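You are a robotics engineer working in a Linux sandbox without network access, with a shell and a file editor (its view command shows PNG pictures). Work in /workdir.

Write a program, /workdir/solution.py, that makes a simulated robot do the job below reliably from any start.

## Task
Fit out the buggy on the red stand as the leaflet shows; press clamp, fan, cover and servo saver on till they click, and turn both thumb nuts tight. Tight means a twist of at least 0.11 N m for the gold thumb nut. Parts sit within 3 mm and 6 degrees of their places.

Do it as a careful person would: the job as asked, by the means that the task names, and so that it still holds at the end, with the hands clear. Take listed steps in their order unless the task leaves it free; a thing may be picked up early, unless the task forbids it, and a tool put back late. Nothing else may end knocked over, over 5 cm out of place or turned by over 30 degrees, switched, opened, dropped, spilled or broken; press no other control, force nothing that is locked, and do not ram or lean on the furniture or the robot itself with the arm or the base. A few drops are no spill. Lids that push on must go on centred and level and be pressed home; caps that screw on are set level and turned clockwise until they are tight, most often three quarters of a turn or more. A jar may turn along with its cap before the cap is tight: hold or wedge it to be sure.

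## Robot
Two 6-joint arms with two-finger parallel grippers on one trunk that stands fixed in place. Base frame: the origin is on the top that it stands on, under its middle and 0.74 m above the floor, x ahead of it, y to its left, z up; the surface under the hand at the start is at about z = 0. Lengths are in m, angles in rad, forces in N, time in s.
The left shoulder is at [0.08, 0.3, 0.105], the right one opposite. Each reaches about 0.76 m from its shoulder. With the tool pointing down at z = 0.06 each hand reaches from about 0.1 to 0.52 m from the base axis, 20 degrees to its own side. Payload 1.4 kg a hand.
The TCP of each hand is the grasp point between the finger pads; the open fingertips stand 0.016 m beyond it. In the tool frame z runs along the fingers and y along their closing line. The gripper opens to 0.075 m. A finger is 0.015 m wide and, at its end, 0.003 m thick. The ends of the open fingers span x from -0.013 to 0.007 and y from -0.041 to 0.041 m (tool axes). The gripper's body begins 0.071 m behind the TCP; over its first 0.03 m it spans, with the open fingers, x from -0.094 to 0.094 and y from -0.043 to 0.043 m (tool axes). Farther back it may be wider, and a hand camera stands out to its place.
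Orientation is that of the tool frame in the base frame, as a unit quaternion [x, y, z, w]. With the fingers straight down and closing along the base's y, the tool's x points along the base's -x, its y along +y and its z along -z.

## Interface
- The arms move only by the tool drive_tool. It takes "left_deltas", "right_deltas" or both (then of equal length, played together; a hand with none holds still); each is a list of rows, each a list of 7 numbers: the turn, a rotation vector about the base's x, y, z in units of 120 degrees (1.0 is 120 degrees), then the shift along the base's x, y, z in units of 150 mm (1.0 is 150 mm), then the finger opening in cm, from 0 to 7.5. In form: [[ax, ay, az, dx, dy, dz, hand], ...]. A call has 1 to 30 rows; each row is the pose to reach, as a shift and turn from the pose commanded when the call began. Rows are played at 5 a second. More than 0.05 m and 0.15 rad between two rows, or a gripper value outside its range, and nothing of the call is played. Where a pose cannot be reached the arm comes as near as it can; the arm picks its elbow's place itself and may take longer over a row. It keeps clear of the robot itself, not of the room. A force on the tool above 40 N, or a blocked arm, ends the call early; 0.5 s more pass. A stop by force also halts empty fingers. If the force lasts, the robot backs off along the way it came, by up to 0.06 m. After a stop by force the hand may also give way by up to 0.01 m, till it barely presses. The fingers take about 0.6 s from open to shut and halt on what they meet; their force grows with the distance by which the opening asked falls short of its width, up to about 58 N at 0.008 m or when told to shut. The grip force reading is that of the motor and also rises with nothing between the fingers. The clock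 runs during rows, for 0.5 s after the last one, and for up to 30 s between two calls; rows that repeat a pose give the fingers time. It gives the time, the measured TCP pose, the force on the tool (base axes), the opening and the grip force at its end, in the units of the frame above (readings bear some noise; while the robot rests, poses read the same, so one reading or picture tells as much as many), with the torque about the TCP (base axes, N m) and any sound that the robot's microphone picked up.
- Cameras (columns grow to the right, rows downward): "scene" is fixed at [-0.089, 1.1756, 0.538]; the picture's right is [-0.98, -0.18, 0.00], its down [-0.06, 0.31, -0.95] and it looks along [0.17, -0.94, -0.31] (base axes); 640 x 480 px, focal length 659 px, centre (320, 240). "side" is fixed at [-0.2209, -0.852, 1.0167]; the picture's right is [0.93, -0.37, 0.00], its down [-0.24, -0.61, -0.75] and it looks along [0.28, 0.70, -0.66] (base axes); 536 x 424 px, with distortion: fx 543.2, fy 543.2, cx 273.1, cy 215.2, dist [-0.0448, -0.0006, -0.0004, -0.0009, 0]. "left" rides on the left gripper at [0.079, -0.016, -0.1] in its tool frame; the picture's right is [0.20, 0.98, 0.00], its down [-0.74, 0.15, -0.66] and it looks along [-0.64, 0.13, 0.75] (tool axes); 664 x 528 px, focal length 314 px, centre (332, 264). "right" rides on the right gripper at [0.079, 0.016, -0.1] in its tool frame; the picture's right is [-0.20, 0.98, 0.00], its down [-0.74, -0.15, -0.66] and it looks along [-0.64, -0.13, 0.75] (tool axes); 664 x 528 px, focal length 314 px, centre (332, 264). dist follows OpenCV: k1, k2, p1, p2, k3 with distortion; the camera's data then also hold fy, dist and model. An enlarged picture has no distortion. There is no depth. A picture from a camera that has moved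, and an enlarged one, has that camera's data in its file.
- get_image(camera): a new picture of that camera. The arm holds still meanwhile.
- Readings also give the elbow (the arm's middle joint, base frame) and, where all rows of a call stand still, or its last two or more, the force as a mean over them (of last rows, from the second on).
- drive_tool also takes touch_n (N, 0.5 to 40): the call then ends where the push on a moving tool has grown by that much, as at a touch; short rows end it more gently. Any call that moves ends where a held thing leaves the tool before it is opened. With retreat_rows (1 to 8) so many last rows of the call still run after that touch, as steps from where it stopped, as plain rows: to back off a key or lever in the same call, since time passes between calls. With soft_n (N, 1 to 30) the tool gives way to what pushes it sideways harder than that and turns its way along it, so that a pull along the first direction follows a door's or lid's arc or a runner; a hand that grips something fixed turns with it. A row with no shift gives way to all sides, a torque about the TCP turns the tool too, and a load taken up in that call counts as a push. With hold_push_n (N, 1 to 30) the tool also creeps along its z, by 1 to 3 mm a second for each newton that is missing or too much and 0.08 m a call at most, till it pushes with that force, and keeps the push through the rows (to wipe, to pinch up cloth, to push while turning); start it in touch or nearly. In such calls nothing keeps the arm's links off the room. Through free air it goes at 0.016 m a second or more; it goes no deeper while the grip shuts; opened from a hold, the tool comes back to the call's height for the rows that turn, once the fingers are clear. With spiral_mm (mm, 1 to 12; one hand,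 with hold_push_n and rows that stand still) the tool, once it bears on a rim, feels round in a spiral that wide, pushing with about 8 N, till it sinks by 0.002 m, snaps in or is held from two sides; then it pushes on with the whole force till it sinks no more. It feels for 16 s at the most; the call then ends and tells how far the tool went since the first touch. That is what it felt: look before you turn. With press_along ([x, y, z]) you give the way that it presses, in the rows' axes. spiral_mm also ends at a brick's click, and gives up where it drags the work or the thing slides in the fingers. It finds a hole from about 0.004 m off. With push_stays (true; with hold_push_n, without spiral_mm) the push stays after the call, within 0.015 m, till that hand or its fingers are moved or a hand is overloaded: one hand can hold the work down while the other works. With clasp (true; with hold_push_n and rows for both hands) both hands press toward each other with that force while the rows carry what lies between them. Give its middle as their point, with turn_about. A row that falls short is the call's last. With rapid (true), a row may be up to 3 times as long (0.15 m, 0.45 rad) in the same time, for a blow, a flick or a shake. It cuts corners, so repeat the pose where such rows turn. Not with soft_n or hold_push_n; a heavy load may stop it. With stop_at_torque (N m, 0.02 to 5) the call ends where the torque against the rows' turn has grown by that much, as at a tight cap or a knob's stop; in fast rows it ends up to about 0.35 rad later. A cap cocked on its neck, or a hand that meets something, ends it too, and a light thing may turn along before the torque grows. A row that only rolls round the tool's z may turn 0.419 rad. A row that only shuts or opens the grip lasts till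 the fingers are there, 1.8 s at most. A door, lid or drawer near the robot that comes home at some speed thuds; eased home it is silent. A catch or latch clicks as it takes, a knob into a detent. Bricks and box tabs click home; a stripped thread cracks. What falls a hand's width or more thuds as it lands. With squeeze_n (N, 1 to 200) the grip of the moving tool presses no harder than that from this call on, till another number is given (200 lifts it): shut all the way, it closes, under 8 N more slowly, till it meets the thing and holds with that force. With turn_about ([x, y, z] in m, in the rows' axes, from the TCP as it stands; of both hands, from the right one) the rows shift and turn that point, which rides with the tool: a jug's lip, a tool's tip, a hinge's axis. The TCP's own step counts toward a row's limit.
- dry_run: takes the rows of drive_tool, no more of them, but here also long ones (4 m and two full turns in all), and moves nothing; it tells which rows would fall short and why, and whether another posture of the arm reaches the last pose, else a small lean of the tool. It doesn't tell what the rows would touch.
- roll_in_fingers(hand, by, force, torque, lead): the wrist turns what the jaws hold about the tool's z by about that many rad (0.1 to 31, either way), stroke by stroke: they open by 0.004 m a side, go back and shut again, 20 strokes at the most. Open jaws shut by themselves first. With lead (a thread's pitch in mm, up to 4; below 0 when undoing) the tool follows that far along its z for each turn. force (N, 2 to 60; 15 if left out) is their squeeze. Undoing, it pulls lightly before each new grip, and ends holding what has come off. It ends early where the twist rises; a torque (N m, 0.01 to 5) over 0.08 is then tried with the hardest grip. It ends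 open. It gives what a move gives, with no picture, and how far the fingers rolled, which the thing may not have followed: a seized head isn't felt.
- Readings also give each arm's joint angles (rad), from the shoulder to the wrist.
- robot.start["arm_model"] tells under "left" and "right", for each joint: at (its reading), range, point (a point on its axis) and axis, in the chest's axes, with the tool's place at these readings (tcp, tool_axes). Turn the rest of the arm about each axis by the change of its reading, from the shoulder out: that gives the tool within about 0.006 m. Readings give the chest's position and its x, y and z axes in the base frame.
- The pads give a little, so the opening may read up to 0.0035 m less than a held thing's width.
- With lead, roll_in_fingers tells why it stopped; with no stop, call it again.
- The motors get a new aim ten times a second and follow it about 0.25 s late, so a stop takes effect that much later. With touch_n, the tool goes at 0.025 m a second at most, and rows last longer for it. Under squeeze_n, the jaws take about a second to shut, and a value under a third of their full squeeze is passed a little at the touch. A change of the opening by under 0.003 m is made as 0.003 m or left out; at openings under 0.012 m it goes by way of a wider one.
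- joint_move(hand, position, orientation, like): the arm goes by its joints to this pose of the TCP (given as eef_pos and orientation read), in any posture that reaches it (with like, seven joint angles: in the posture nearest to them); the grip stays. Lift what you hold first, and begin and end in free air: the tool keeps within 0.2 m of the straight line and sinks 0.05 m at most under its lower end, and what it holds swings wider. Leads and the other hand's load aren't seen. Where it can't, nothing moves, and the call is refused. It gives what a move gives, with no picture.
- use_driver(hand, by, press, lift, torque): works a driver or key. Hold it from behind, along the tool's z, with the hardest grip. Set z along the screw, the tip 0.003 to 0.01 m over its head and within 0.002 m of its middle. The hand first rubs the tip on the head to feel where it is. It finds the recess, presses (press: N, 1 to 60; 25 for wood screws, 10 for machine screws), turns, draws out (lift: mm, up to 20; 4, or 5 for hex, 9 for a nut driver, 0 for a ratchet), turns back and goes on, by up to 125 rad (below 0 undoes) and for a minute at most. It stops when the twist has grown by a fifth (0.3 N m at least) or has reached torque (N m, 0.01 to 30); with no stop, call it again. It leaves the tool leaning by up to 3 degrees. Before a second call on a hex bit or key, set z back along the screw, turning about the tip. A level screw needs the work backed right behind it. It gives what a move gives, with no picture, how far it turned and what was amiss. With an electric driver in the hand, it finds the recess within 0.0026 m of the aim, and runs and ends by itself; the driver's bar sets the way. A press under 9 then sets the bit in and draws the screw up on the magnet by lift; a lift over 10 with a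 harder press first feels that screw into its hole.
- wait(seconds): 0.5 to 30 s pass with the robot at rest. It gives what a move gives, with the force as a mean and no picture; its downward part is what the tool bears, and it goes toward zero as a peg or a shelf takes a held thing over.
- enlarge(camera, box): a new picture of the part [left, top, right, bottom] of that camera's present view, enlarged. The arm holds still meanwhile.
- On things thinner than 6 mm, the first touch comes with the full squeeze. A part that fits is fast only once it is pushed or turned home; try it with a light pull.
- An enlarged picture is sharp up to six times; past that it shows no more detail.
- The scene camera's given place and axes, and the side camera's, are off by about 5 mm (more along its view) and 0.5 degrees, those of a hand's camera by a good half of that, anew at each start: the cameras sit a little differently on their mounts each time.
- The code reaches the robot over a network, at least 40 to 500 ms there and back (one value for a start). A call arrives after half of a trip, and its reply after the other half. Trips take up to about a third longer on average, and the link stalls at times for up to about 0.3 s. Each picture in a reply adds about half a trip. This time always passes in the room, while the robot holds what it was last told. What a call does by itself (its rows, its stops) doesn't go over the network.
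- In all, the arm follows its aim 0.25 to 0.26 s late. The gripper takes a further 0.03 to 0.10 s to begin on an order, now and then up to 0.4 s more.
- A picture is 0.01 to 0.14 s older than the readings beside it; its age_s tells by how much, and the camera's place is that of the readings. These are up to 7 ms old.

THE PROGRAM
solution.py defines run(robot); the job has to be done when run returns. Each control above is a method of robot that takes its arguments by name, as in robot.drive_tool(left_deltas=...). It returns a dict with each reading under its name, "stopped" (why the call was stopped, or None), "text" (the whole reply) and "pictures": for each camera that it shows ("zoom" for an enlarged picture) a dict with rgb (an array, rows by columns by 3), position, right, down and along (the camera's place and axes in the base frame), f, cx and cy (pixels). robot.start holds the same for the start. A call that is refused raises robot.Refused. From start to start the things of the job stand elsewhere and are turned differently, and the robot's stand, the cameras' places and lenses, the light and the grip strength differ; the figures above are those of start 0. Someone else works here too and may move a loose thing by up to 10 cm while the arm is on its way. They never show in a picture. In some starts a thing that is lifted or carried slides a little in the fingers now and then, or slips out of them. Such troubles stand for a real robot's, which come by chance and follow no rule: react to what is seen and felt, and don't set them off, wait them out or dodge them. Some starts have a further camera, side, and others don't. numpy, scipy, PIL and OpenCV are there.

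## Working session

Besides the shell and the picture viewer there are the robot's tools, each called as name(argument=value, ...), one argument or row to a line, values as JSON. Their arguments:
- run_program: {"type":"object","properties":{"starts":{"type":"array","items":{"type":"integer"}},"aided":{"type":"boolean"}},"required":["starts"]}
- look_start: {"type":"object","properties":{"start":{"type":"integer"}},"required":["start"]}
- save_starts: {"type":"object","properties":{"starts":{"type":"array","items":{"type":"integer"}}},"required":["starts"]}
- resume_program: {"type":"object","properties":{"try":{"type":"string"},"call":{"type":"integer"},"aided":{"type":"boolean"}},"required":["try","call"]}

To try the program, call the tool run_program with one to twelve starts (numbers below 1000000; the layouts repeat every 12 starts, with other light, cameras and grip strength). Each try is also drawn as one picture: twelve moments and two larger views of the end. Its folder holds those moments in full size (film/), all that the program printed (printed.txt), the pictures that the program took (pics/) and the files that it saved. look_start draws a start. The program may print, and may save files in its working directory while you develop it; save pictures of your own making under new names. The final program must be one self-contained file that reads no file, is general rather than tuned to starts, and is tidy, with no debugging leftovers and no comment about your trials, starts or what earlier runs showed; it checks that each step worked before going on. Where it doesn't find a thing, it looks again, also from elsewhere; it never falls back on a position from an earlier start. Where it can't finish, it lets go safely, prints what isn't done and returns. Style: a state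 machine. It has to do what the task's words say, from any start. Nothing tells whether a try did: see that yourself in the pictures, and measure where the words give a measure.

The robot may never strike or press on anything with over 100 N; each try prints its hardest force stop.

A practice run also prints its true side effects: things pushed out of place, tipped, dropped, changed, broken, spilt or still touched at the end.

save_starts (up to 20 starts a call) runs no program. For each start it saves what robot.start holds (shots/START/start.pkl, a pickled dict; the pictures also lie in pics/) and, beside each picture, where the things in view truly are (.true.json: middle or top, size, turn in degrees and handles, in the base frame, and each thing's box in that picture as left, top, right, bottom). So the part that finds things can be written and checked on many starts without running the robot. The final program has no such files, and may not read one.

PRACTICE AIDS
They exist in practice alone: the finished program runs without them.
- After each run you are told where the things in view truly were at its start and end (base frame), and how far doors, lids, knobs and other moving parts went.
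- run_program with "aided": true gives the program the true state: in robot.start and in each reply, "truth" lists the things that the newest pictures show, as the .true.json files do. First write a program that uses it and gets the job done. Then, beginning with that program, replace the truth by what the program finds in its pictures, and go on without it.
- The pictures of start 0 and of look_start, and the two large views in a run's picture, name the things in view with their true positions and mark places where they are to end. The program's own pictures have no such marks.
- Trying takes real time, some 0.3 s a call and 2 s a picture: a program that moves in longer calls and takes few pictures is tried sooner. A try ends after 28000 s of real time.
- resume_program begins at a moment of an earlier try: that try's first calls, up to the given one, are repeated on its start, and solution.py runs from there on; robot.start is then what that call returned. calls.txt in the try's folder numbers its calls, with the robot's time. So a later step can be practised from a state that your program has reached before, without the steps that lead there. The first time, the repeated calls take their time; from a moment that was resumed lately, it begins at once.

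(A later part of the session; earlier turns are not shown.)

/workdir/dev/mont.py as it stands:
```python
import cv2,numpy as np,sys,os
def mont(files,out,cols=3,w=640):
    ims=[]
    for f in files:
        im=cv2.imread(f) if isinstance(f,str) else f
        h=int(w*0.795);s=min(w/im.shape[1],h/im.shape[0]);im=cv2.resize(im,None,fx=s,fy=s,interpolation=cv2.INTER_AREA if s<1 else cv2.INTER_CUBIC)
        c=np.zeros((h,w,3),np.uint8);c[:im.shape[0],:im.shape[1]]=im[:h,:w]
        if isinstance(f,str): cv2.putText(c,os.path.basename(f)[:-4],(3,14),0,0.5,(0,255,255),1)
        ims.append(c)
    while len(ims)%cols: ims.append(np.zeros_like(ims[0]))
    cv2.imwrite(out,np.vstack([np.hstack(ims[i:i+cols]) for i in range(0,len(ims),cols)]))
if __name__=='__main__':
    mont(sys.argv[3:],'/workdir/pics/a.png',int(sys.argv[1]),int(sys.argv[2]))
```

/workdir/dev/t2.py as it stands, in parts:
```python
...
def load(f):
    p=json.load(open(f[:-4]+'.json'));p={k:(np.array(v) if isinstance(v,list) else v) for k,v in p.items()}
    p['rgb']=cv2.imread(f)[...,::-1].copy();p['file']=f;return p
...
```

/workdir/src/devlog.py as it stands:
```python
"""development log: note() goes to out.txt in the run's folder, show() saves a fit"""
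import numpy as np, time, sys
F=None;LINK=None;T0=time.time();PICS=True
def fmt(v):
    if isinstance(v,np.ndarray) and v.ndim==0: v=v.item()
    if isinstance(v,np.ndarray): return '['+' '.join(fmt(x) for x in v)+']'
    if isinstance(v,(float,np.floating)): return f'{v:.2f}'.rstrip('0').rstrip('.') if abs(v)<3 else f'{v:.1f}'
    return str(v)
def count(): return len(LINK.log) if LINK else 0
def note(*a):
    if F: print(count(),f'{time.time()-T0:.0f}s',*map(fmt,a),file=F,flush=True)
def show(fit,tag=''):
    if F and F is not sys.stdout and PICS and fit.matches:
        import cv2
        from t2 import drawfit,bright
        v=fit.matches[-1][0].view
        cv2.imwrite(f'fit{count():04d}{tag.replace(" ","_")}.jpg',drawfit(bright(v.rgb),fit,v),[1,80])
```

run_program(
  starts=[12],
  aided=true,
)

```text
start 12: the program ran to its end; ended at 108 s after 47 calls; force stops 0; side effects: none; picture: runs/030_start12/film.png
truly, at the start (base frame, m): silver buggy motor middle [0.443, -0.128, 0.018], turned 143.0 degrees; orange speed controller middle [0.433, 0.221, 0.012], turned -56.0 degrees; purple receiver middle [0.275, 0.191, 0.008], turned -146.0 degrees; red banded servo middle [0.018, 0.131, 0.021], turned -117.0 degrees; long stick pack middle [0.136, -0.084, 0.012], turned 150.0 degrees; blue battery strap middle [0.185, -0.185, 0.007], turned -3.0 degrees; red finned motor clamp middle [0.384, -0.251, 0.013], turned -30.0 degrees; black cooling fan middle [0.326, 0.214, 0.006], turned 95.0 degrees; clear receiver cover middle [0.184, 0.25, 0.01], turned 82.0 degrees; white servo saver middle [0.357, 0.263, 0.006], turned -55.0 degrees; gold thumb nut middle [0.3, 0.297, 0.006], turned 148.0 degrees; club address label middle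 [0.45, -0.358, 0.075], turned -90.0 degrees; label feeder middle [0.476, -0.358, 0.038], turned -90.0 degrees; front right buggy wheel middle [0.357, 0.175, 0.062], turned to -0.0 degrees (shut 0.0, open 360.0); boxed shocks middle [0.292, -0.32, 0.011], turned -90.0 degrees; boxed bearings middle [0.342, -0.398, 0.012], turned -90.0 degrees
truly, at the end (base frame, m): silver buggy motor middle [0.443, -0.128, 0.018], turned 143.0 degrees; orange speed controller middle [0.433, 0.221, 0.012], turned -56.0 degrees; purple receiver middle [0.275, 0.191, 0.008], turned -146.0 degrees; red banded servo middle [0.018, 0.131, 0.021], turned -117.0 degrees; long stick pack middle [0.136, -0.084, 0.012], turned 150.0 degrees; blue battery strap middle [0.185, -0.185, 0.007], turned -3.0 degrees; red finned motor clamp middle [0.384, -0.251, 0.013], turned -30.0 degrees; black cooling fan middle [0.326, 0.214, 0.006], turned 95.0 degrees; clear receiver cover middle [0.184, 0.25, 0.01], turned 82.0 degrees; white servo saver middle [0.357, 0.263, 0.006], turned -55.0 degrees; gold thumb nut middle [0.3, 0.297, 0.006], turned 148.0 degrees; gold thumb nut middle [0.254, -0.083, 0.006], turned -115.0 degrees; rear left buggy wheel middle [0.183, -0.085, 0.062], turned to -0.0 degrees (shut 0.0, open 360.0); boxed motor middle [0.195, -0.32, 0.02], turned -90.0 degrees; rear right buggy wheel middle [0.357, -0.085, 0.062], turned to -0.0 degrees (shut 0.0, open 360.0); buggy chassis middle [0.27, 0.054, 0.076], turned -90.0 degrees
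truly, parts that move: front right buggy wheel turns from 0 (shut) to 360 (open) degrees: -0 at the start, -0 to -0 on the way, -0 at the end; rear left buggy wheel turns from 0 (shut) to 360 (open) degrees: -0 at the start, -0 to -0 on the way, -0 at the end; rear right buggy wheel turns from 0 (shut) to 360 (open) degrees: -0 at the start, -0 to -0 on the way, -0 at the end; front left buggy wheel turns from 0 (shut) to 360 (open) degrees: -0 at the start, -0 to -0 on the way, -0 at the end; brown spares carton left bottom flap turns from 90 (shut) to 0 (open) degrees: 0 at the start, 0 to 0 on the way, 0 at the end; brown spares carton left wall turns from 90 (shut) to 0 (open) degrees: 2 at the start, 2 to 2 on the way, 2 at the end; brown spares carton front bottom flap turns from 90 (shut) to 0 (open) degrees: 0 at the start, 0 to 0 on the way, 0 at the end
```

```bash
cd /workdir; cut -c1-160 runs/029_start12/out.txt | tail -70
```

```text
cut: runs/029_start12/out.txt: No such file or directory
```

```bash
cd /workdir; cut -c1-130 runs/030_start12/out.txt | tail -70; cat > dev/s1.py <<'E'
"""s1.py RUN: the survey's pictures with masks"""
from r import *
from mont import mont
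S=pickle.load(open(glob.glob(f'/workdir/runs/{sys.argv[1]}_*/survey.pkl')[0],'rb'));ims=[]
for d in S['D']:
    im=d['rgb'][...,::-1].copy();cv2.drawContours(im,cv2.findContours(d['mask'],cv2.RETR_LIST,cv2.CHAIN_APPROX_SIMPLE)[0],-1,(0,255,0),1);ims.append(im)
mont(ims,'pics/a.png',4,480)
E
python dev/s1.py 030
```

```text
4 13s mount right 0.86 [1.49 -0.72 -1.87 2.51 4.6 1.88]
4 17s buggy right 0.78 1756 [-8.9 -9.0 -3.3 -15.1 58.1 -28.7]
4 17s wanted 7585.2 6995 8400
7 24s buggy right 0.84 1716 [5.4 -3.1 1.34 -5.0 -1.24 -0.1]
7 24s wanted 6759.9 5688 8400
10 31s buggy right 0.83 1346 [0.2 -3.7 -1.05 -8.2 7.3 -7.1]
10 31s wanted 5709.8 4432 8400
13 36s buggy right 0.8 1521 [-0.71 2.59 4.5 14.7 0.76 7.0]
13 36s wanted 5094.0 3661 8400
16 39s buggy right 0.81 1472 [-0.79 0.23 2.4 2.13 1.38 -0.93]
16 39s wanted 4818.1 3553 8400
17 41s off after travel [6.2 21.4 -18.8 5.6 3.1 2.03]
22 45s mount left 0.71 [-2.3 -1.01 2.81 1.19 0.85 0.45]
22 49s buggy left 0.75 1740 [-2.85 2.09 0.35 12.9 32.8 40.2]
22 49s wanted 4362.1 3093 8400
25 58s buggy left 0.83 1753 [-5.7 -7.1 -0.05 -39.5 18.1 -5.1]
25 58s wanted 3994.8 2879 8400
28 64s buggy left 0.83 1446 [3.5 -1.65 -0.29 -10.9 -3.0 6.4]
28 64s wanted 3660.8 2547 8400
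31 69s buggy left 0.83 1317 [1.22 -0.73 -1.46 -7.0 1.36 1.88]
31 69s wanted 3347.6 2336 8400
34 72s buggy left 0.77 1166 [0.84 -0.88 1.31 -6.3 -3.6 -3.1]
34 72s wanted 3104.9 2204 8400
34 72s gain 473.3
36 75s buggy left 0 0 [0 -0 0 0 0 0]
36 75s buggy left 0 0 [0 -0 0 0 0 0]
36 75s wanted 2374.8 1467 8400
36 75s gain 234.0
38 77s buggy left 0.84 147 [-1.34 0.65 -1.19 1.61 5.2 -2.88]
38 77s wanted 2069.7 1390 8400
38 77s gain 284.3
40 79s buggy left 0.38 186 [-2.97 -0.2 -2.5 2.79 9.7 6.0]
40 79s buggy left 0.39 186 [-3.1 -0.18 -2.56 3.3 10.1 6.6]
40 79s wanted 1697.9 1053 8400
40 79s gain 173.8
43 83s buggy left 0.82 37 [-2.58 -1.22 0.13 -4.6 2.02 -4.6]
43 83s buggy left 0.81 37 [-2.6 -1.23 0.15 -4.6 2 -4.6]
43 83s wanted 1433.7 834 8400
43 83s gain 124.4
45 85s buggy left 0.83 265 [0.54 1.19 -1.12 0.43 -0.17 0.59]
45 85s wanted 1254.4 811 8400
45 85s gain 50.4
47 87s buggy left 0.39 40 [4.0 -3.3 -0.31 -10.2 -7.2 1.96]
47 87s buggy left 0.49 34 [-2.05 -4.1 -1.89 -8.5 4.2 -8.1]
47 87s wanted 1177.9 787 8400
47 88s gain 17.5
```

View /workdir/pics/a.png

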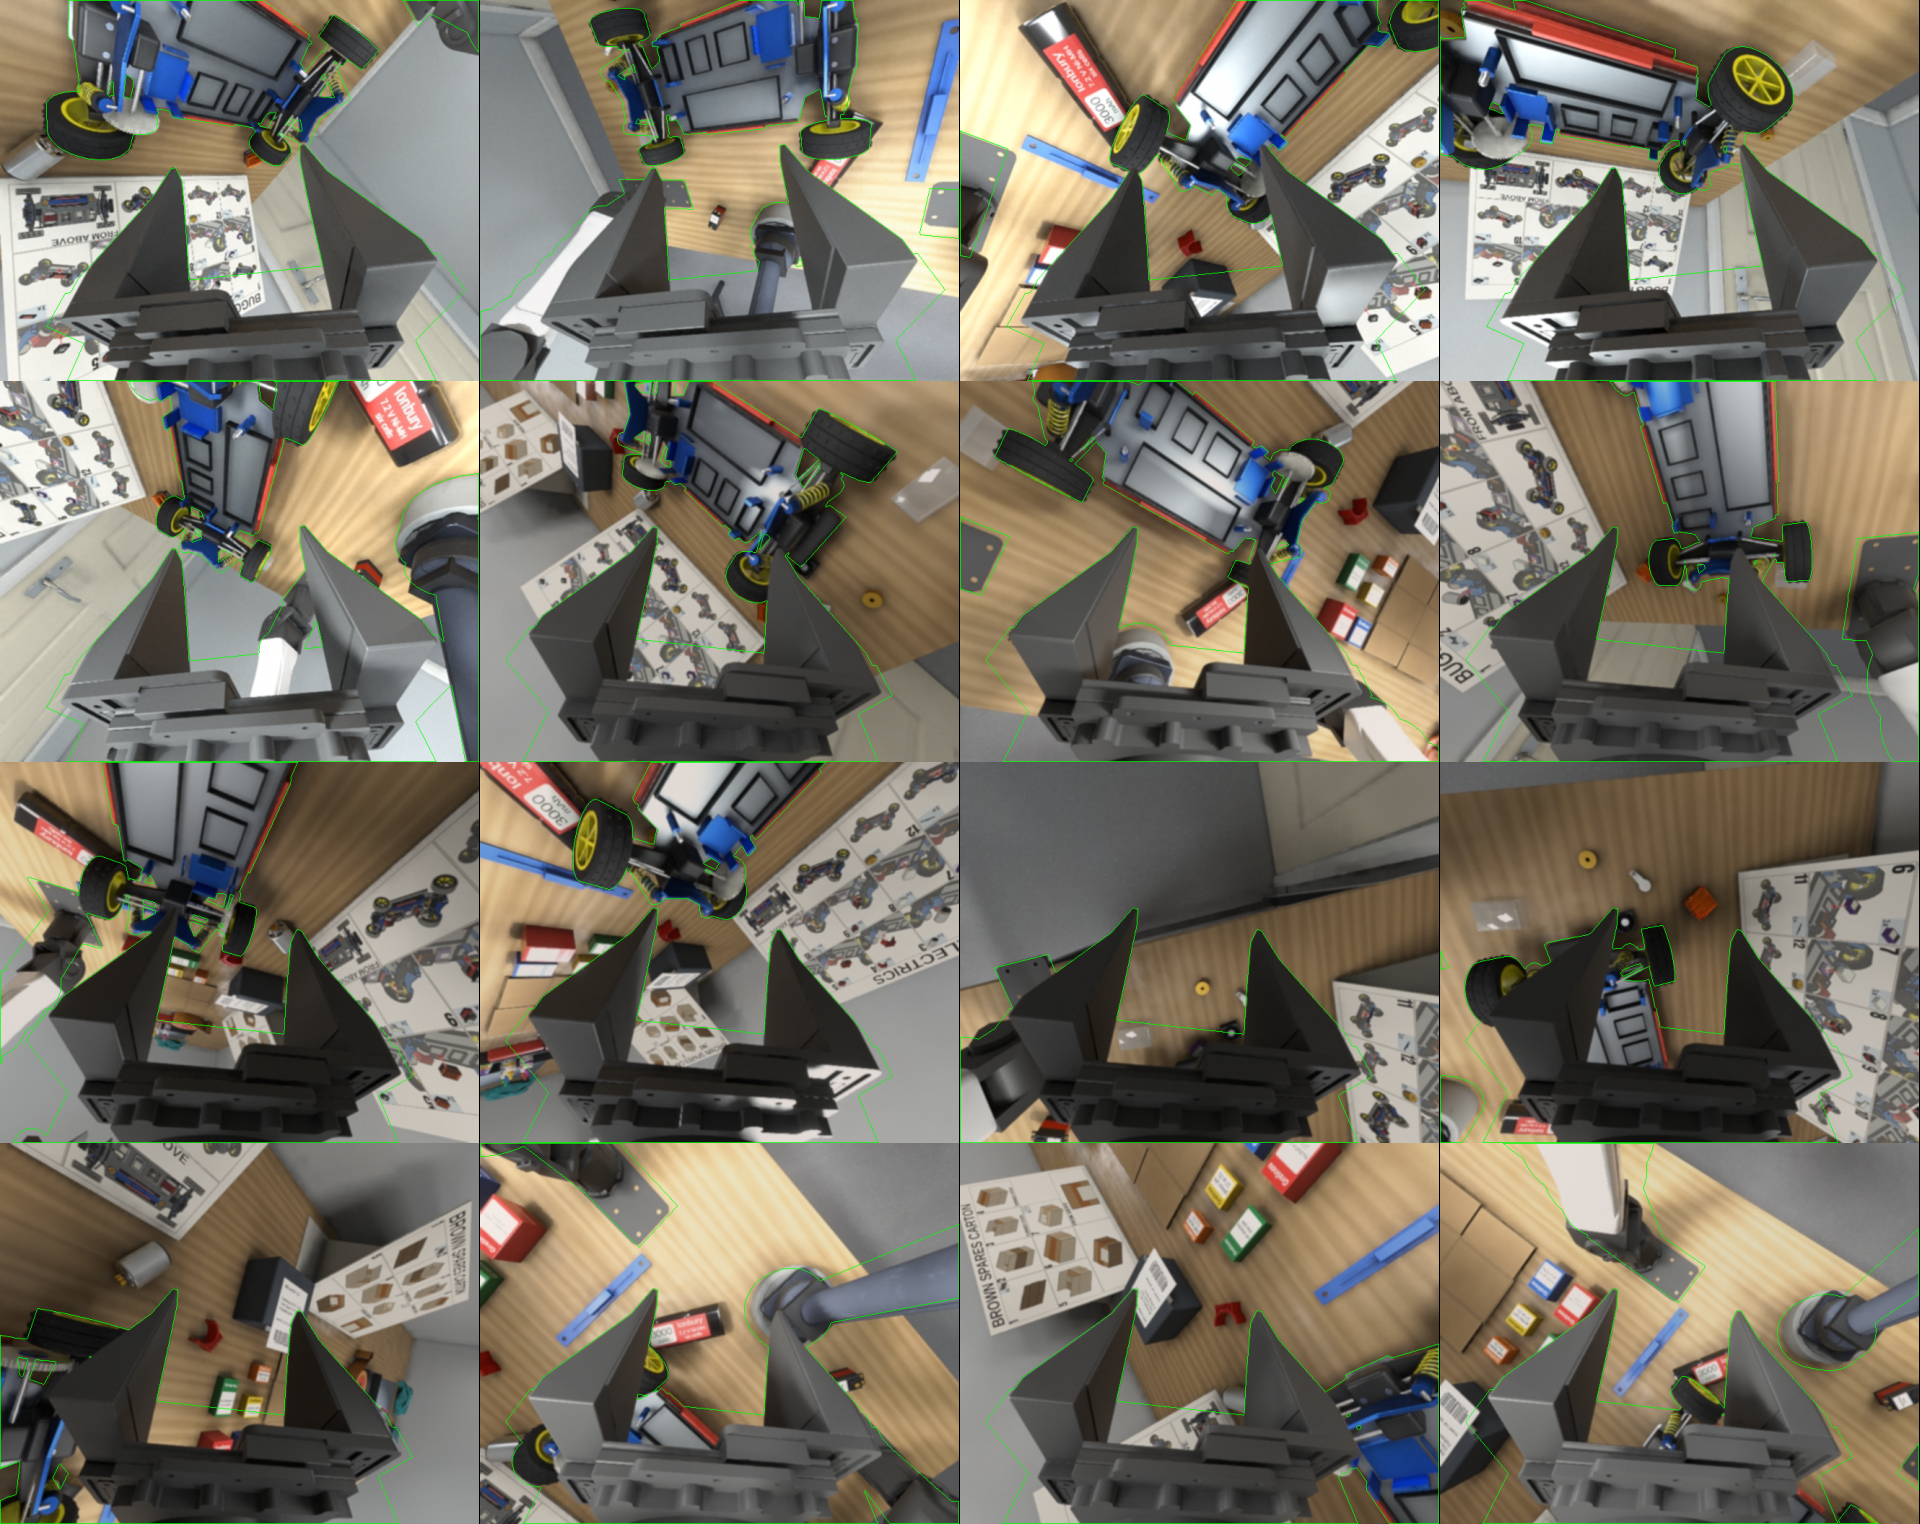

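```bash
cd /workdir; wc -l src/*.py dev/*.py; ls runs | tail -20
```

```text
    17 src/devlog.py
    21 src/devtruth.py
    41 src/s10_finder.py
   101 src/s11_job.py
   179 src/s1_geometry.py
   188 src/s2_shapes.py
   223 src/s3_models.py
   204 src/s4_vision.py
   141 src/s5_planning.py
   278 src/s6_arm.py
   459 src/s7_grasps.py
   117 src/s8_sighting.py
   266 src/s9_handling.py
    19 dev/b1.py
    21 dev/b2.py
    40 dev/b3.py
    11 dev/ck.py
    22 dev/d1.py
    21 dev/d2.py
    23 dev/d3.py
    27 dev/d4.py
     4 dev/d5.py
    31 dev/d6.py
    15 dev/d7.py
     7 dev/dry.py
    12 dev/e1.py
    15 dev/e2.py
     8 dev/e3.py
    25 dev/e4.py
    26 dev/f1.py
    43 dev/g1.py
    28 dev/g2.py
     7 dev/g3.py
    13 dev/g4.py
     9 dev/g5.py
    36 dev/h1.py
    12 dev/h2.py
    19 dev/k1.py
     6 dev/l.py
    31 dev/layouts.py
    94 dev/lib0.py
     7 dev/m.py
    13 dev/mont.py
     8 dev/p0.py
    69 dev/p1.py
    13 dev/p2.py
    94 dev/r.py
     7 dev/s1.py
    90 dev/t2.py
    27 dev/tools.py
     8 dev/truths.py
    97 dev/x.py
    82 dev/y.py
  3375 total
010_start7
011_start7
012_start7
013_start1
014_start1
015_start1
016_start1
017_start1
018_start1
019_start1
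020_start1
021_start11
022_start11
023_start11
024_start11
025_start11
026_start11
027_start11
028_start11
030_start12
```

```bash
cd /workdir; cat src/s1_geometry.py src/s2_shapes.py
```

```text
import functools
import itertools
import types

import cv2
import numpy as np
from scipy import ndimage
from scipy.spatial import ConvexHull
from scipy.spatial.transform import Rotation
from devlog import note, show  # DEV

# ----------------------------------------------------------------------------------------------------------------------
# Poses (4 x 4 matrices; most functions also take stacks of them)
# ----------------------------------------------------------------------------------------------------------------------
MM = 0.001
DEG = np.pi / 180
X, Y, Z = np.eye(3)


def rot(axis, angle):
    """Rotation about the x (0), y (1) or z (2) axis."""
    angle = np.asarray(angle, float)
    i, j = (axis + 1) % 3, (axis + 2) % 3
    r = np.zeros(angle.shape + (3, 3))
    r[..., axis, axis] = 1
    r[..., i, i] = r[..., j, j] = np.cos(angle)
    r[..., j, i] = np.sin(angle)
    r[..., i, j] = -r[..., j, i]
    return r


def pose(r=np.eye(3), p=(0, 0, 0)):
    r, p = np.asarray(r, float), np.asarray(p, float)
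    m = np.zeros(np.broadcast_shapes(r.shape[:-2], p.shape[:-1]) + (4, 4))
    m[..., :3, :3], m[..., :3, 3], m[..., 3, 3] = r, p, 1
    return m


def flat(x, y, z=0.0, yaw=0.0):
    return pose(rot(2, yaw), np.stack(np.broadcast_arrays(x, y, z), -1))


def inv(m):
    r = np.swapaxes(m[..., :3, :3], -1, -2)
    return pose(r, -np.einsum('...ij,...j->...i', r, m[..., :3, 3]))


def apply(m, points):
    points = np.asarray(points, float)
    if m.ndim == 2:
        return points @ m[:3, :3].T + m[:3, 3]
    return points @ np.swapaxes(m[..., :3, :3], -1, -2) + (m[..., None, :3, 3] if points.ndim > 1 else m[..., :3, 3])


def turn(vector):
    return Rotation.from_rotvec(np.array(vector, float)).as_matrix()


def turn_of(r):
    return Rotation.from_matrix(r).as_rotvec()


def nudge(step):
    """The pose of a small step: three shifts, then a rotation vector."""
    return pose(turn(step[3:]), step[:3])


def step_of(m):
    return np.concatenate([m[..., :3, 3], turn_of(m[..., :3, :3])], -1)


def covariance_in(frame, spread):
    """The covariance of a step whose spread is given in another frame, which has this pose."""
    r = frame[:3, :3]
    change = np.block([[r, np.cross(frame[:3, 3], r.T).T], [0 * r, r]]) * spread
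    return change @ change.T


def shifted(m, shift):
    out = m.copy()
    out[..., :3, 3] += shift
    return out


def between(a, b, t):
    """Poses on the straight way from a (t = 0) to b (t = 1)."""
    t = np.asarray(t, float)[..., None]
    return pose(turn(t * turn_of(b[:3, :3] @ a[:3, :3].T)) @ a[:3, :3], a[:3, 3] + t * (b[:3, 3] - a[:3, 3]))


def apart(a, b):
    """Distance and angle between two poses."""
    step = step_of(inv(a) @ b)
    return norm(step[..., :3]), norm(step[..., 3:])


def norm(v):
    return np.linalg.norm(v, axis=-1)


def unit(v):
    v = np.asarray(v, float)
    return v / np.maximum(norm(v), 1e-12)[..., None]


def yaw_of(m):
    return np.arctan2(m[..., 1, 0], m[..., 0, 0])


def wrap(angle, period=2 * np.pi):
    return (angle + period / 2) % period - period / 2


def squared_up(r):
    u, _, v = np.linalg.svd(r)
    return u @ v


# ----------------------------------------------------------------------------------------------------------------------
# Arm kinematics. Joints: base turn, shoulder, elbow, wrist pitch, wrist swing, wrist roll; the same signs on both arms.
# ----------------------------------------------------------------------------------------------------------------------
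HANDS = ('left', 'right')
SIDE = {'left': 1, 'right': -1}
JOINT_AXES = (2, 1, 1, 1, 0, 2)
JOINT_OFFSETS = ((0, 0, 0), (0.02, 0, 0), (0, 0, 0.264), (-0.06, 0, 0.245), (0, 0, 0.074), (0, 0, 0))
TCP_OFFSET = np.array([0.044, 0, 0.1663])
LOWER = np.array([-2.58, -1.536, 0.035, -1.536, -1.536, -2.059])
UPPER = np.array([2.58, 2.059, 3.054, 1.536, 1.536, 2.059])
DOWN = np.diag([-1.0, 1.0, -1.0])


def arm_base(hand):
    return np.array([0.06, 0.3 * SIDE[hand], 0.105])


def link_frames(hand, q):
    """The frames behind the six joints, then that of the tool."""
    q = np.asarray(q, float)
    frames = [pose(p=arm_base(hand))]
    for i, (axis, offset) in enumerate(zip(JOINT_AXES, JOINT_OFFSETS)):
        frames.append(frames[-1] @ pose(rot(axis, q[..., i]), offset))
    return frames[1:] + [frames[-1] @ pose(p=TCP_OFFSET)]


def forward(hand, q):
    return link_frames(hand, q)[-1]


def jacobian(hand, q):
    frames = link_frames(hand, q)
    axes = np.stack([f[..., :3, a] for f, a in zip(frames, JOINT_AXES)], -2)
    levers = np.stack([frames[-1][..., :3, 3] - f[..., :3, 3] for f in frames[:6]], -2)
    return np.swapaxes(np.concatenate([np.cross(axes, levers), axes], -1), -1, -2)


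def inverse(hand, tool):
    """Joint angles (elbow up) for a tool pose, and how far they keep from the ends of their ranges (< 0: out of reach)."""
    r = tool[..., :3, :3]
    wrist = tool[..., :3, 3] - r @ TCP_OFFSET - arm_base(hand)
    yaw = np.arctan2(wrist[..., 1], wrist[..., 0])
    local = rot(2, -yaw) @ r
    swing = -np.arcsin(np.clip(local[..., 1, 2], -1, 1))
    pitch = np.arctan2(local[..., 0, 2], local[..., 2, 2]) % (2 * np.pi)
    roll = np.arctan2(local[..., 1, 0], local[..., 1, 1])
    out = np.hypot(wrist[..., 0], wrist[..., 1]) - 0.02 - 0.074 * np.sin(pitch)
    up = wrist[..., 2] - 0.074 * np.cos(pitch)
    upper, fore = 0.264, np.hypot(0.245, 0.06)
    cosine = (out ** 2 + up ** 2 - upper ** 2 - fore ** 2) / (2 * upper * fore)
    bend = np.arccos(np.clip(cosine, -1, 1))
    shoulder = np.arctan2(out, up) - np.arctan2(fore * np.sin(bend), upper + fore * np.cos(bend))
    elbow = bend + np.arctan2(0.06, 0.245)
    q = np.stack([yaw, shoulder, elbow, pitch - shoulder - elbow, swing, roll], -1)
    return q, np.minimum(np.minimum(q - LOWER, UPPER - q).min(-1), 2 * (0.97 - cosine))


def camera_mount(hand):
    s = SIDE[hand]
    axes = np.array([[0.203 * s, 0.9792, 0], [-0.7385, 0.1531 * s, -0.6566], [-0.643, 0.1333 * s, 0.7542]])
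    return pose(squared_up(axes.T), (0.0787, -0.0165 * s, -0.1001))
from s1_geometry import *  # DEV

# ----------------------------------------------------------------------------------------------------------------------
# Shapes: unions of coloured convex solids, given in mm
# ----------------------------------------------------------------------------------------------------------------------
COLOURS = {
    'wood': (120, 95, 62), 'plate': (118, 126, 130), 'black': (24, 24, 25), 'hand': (42, 42, 42),
    'blue': (25, 72, 150), 'stand': (150, 52, 42), 'red': (120, 18, 14), 'orange': (165, 68, 14),
    'purple': (66, 30, 104), 'gold': (150, 108, 26), 'yellow': (130, 122, 14), 'white': (190, 190, 186),
    'silver': (120, 120, 118), 'clear': (140, 135, 125), 'band': (120, 30, 12), 'label': (170, 60, 55),
    'groove': (100, 22, 4), 'any': (0, 0, 0),
}
COLOUR_NAMES = list(COLOURS)
FIELD_REACH = 0.08


def prism(colour, outline, axis, low, high):
    """A convex outline drawn out along an axis; the outline's coordinates are the other two, in their order."""
    outline = np.array(outline, float)
    return colour, np.vstack([np.insert(outline, axis, end, axis=1) for end in (low, high)])


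def block(colour, x, y, z):
    """A box; each side is given by its two ends, or by its length where it is centred."""
    x, y, z = [(-s / 2, s / 2) if np.isscalar(s) else s for s in (x, y, z)]
    return prism(colour, [(x[0], y[0]), (x[1], y[0]), (x[1], y[1]), (x[0], y[1])], 2, *z)


def rounded(colour, x, y, z, radius):
    """A box with rounded edges."""
    corners = block(colour, x, y, z)[1]
    outward = np.sign(corners - corners.mean(0))
    ways = unit(list(itertools.product((0, 1), repeat=3))[1:])
    return colour, np.vstack([corners + outward * radius * (way - 1) for way in ways])


def disc(colour, axis, diameter, low, high, at=(0, 0), sides=32):
    a = np.arange(sides) * 2 * np.pi / sides
    return prism(colour, np.c_[np.cos(a), np.sin(a)] * diameter / 2 + at, axis, low, high)


def rod(colour, start, end, diameter):
    along = unit(np.subtract(end, start))
    u = unit(np.cross(along, (0.3, 0.9, 0.2)))
    a = np.arange(14)[:, None] * np.pi / 7
    ring = (np.cos(a) * u + np.sin(a) * np.cross(along, u)) * diameter / 2
    return colour, np.vstack([ring + start, ring + end])


def ball(colour, diameter, at):
    ways = [way for way in itertools.product(range(-2, 3), repeat=3) if any(way)]
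    return colour, unit(ways) * diameter / 2 + at


def tray(colour, x, y, size_x, size_y, z, wall):
    """Four walls round a free rectangle of the given size."""
    a, b = size_x / 2, size_y / 2
    return ([block(colour, (x + s * a, x + s * (a + wall)), (y - b - wall, y + b + wall), z) for s in (-1, 1)]
            + [block(colour, (x - a, x + a), (y + s * b, y + s * (b + wall)), z) for s in (-1, 1)])


def mirrored(solids, axis=0):
    flip = np.where(np.arange(3) == axis, -1, 1)
    return solids + [(colour, corners * flip) for colour, corners in solids]


class Body:
    """Something that takes room. Its field holds the distances to it on a grid: the origin, the step and the values."""

    def distance(self, points):
        """Distance of points in the body's frame from it, up to FIELD_REACH; below zero inside."""
        origin, step, values = self.field
        return ndimage.map_coordinates(values, ((points - origin) / step).T, order=1, cval=FIELD_REACH)


class Relief(Body):
    """Things of unknown shape, given by their heights on a grid."""

    exact, solids = 0, ()

    def __init__(self, origin, step, heights):
        full = heights[..., None] > np.arange(int((heights.max() + FIELD_REACH) / step) + 2) * step + 1e-4
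        values = ndimage.distance_transform_edt(~full) - ndimage.distance_transform_edt(full) + full - 0.5
        self.field = origin, step, np.float32(np.minimum(values * step, FIELD_REACH))
        self.low, self.high = origin, origin + np.array(full.shape) * step
        self.middle = (self.low + self.high) / 2


class Shape(Body):
    """Solids with their planes and edges. Those in `rough` hide and obstruct, but their edges are not looked for."""

    def __init__(self, solids, rough=()):
        self.exact = len(solids)
        solids = list(solids) + list(rough)
        self.colour = np.array([COLOUR_NAMES.index(colour) for colour, _ in solids])
        self.solids = [np.array(corners, float) * MM for _, corners in solids]
        self.corners = np.vstack(self.solids)
        self.centres = np.array([(c.min(0) + c.max(0)) / 2 for c in self.solids])
        self.radii = np.array([norm(c - m).max() for c, m in zip(self.solids, self.centres)])
        self.low, self.high = self.corners.min(0), self.corners.max(0)
        self.middle, self.radius = (self.low + self.high) / 2, norm(self.high - self.low) / 2
        planes, edges, normals, first = [], [], [], 0
        for index, corners in enumerate(self.solids):
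            hull = ConvexHull(corners)
            planes.append(hull.equations[np.unique(hull.equations.round(5) + 0.0, axis=0, return_index=True)[1]])
            for face, neighbours in enumerate(hull.neighbors if index < self.exact else ()):
                for k, other in enumerate(neighbours):
                    pair = hull.equations[[face, other], :3]
                    if other > face and pair[0] @ pair[1] < 0.99999:
                        edges.append(np.delete(hull.simplices[face], k) + first)
                        normals.append(pair)
            first += len(corners)
        most = max(len(p) for p in planes)
        self.planes = np.array([p[np.arange(most) % len(p)] for p in planes])
        self.edges, self.normals = np.array(edges, int).reshape(-1, 2), np.array(normals).reshape(-1, 2, 3)
        self.sharp = (self.normals[:, 0] * self.normals[:, 1]).sum(1) < 0.8

    def cast(self, eye, rays):
        """For unit rays from a point: the distance to the first solid (inf for none), its index and its normal."""
        offsets = self.centres - eye
        along = rays @ offsets.T
        ray, solid = np.nonzero(((offsets ** 2).sum(1) - along ** 2 < self.radii ** 2) & (along > -self.radii))
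        distance, index, normal = np.full(len(rays), np.inf), np.zeros(len(rays), int), np.zeros((len(rays), 3))
        if len(ray):
            height = (self.planes[..., :3] @ eye + self.planes[..., 3])[solid]
            slope = np.einsum('ijk,ik->ij', self.planes[solid, :, :3], rays[ray])
            slope[np.abs(slope) < 1e-12] = 1e-12
            reach = -height / slope
            entries = np.where(slope < 0, reach, -np.inf)
            entry = entries.max(1)
            hits = np.nonzero((entry < np.where(slope > 0, reach, np.inf).min(1)) & (entry > 0))[0]
            hits = hits[np.argsort(-entry[hits])]
            distance[ray[hits]], index[ray[hits]] = entry[hits], solid[hits]
            normal[ray[hits]] = self.planes[solid[hits], entries[hits].argmax(1), :3]
        return distance, index, normal

    def field(self):
        step = max(1.5 * MM, self.radius / 100)
        origin = self.low - FIELD_REACH
        axes = [np.arange(a, b + FIELD_REACH + step, step, dtype=np.float32) for a, b in zip(origin, self.high)]
        values = np.full([len(a) for a in axes], FIELD_REACH, np.float32)
        for corners, planes in zip(self.solids, self.planes):
            low, high = corners.min(0), corners.max(0)
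            part = tuple(slice(*np.searchsorted(a, (u - FIELD_REACH, v + FIELD_REACH))) for a, u, v in zip(axes, low, high))
            grid = np.ix_(*[a[s] for a, s in zip(axes, part)])
            box = np.sqrt(sum(np.float32(np.maximum(np.maximum(u - g, g - v), 0)) ** 2 for g, u, v in zip(grid, low, high)))
            distance = np.where(box > 0, box, np.float32(-1))
            for a, b, c, d in np.float32(np.unique(planes, axis=0)):
                np.maximum(distance, a * grid[0] + b * grid[1] + (c * grid[2] + d), out=distance)
            np.minimum(values[part], distance, out=values[part])
        return origin, step, values

    def surface(self, spacing):
        """Points all over the outside, with their normals and colours."""
        found = []
        for corners, colour in zip(self.solids, self.colour):
            hull = ConvexHull(corners)
            for (a, b, c), plane in zip(corners[hull.simplices], hull.equations):
                n = int(max(norm(b - a), norm(c - a), norm(c - b)) / spacing * 1.5) + 1
                u, v = np.array([(i, j) for i in range(n + 1) for j in range(n + 1 - i)]).T[..., None] / n
                points = a + u * (b - a) + v * (c - a)
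                found.append(np.c_[points, np.tile(np.r_[plane[:3], colour], (len(points), 1))])
        found = np.vstack(found)
        probes = found[:, :3] + 0.1 * MM * found[:, 3:6]
        for planes in self.planes:
            outside = (probes @ planes[:, :3].T + planes[:, 3]).max(1) > 0
            found, probes = found[outside], probes[outside]
        cells = np.c_[np.floor(found[:, :3] / spacing), np.rint(found[:, 3:6] * 0.8), found[:, 6]]
        order = np.argsort(norm(found[:, :3] / spacing - cells[:, :3] - 0.5))
        found = found[order[np.unique(cells[order], axis=0, return_index=True)[1]]]
        return found[:, :3], found[:, 3:6], found[:, 6].astype(int)


def cast(things, rays):
    """Casts rays from the camera at (shape, pose in the camera) pairs: distance, colour, normal and thing of each hit."""
    distance, normal = np.full(len(rays), np.inf), np.zeros((len(rays), 3))
    colour, thing = np.full(len(rays), COLOUR_NAMES.index('wood')), np.full(len(rays), -1)
    for k, (shape, where) in enumerate(things):
        middle = apply(where, shape.middle)
        near = np.nonzero(middle @ middle - (rays @ middle) ** 2 < shape.radius ** 2)[0]
        if len(near):
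            d, index, n = shape.cast(inv(where)[:3, 3], rays[near] @ where[:3, :3])
            nearer = d < distance[near]
            hit = near[nearer]
            distance[hit], colour[hit], thing[hit] = d[nearer], shape.colour[index[nearer]], k
            normal[hit] = n[nearer] @ where[:3, :3].T
    return distance, colour, normal, thing
```

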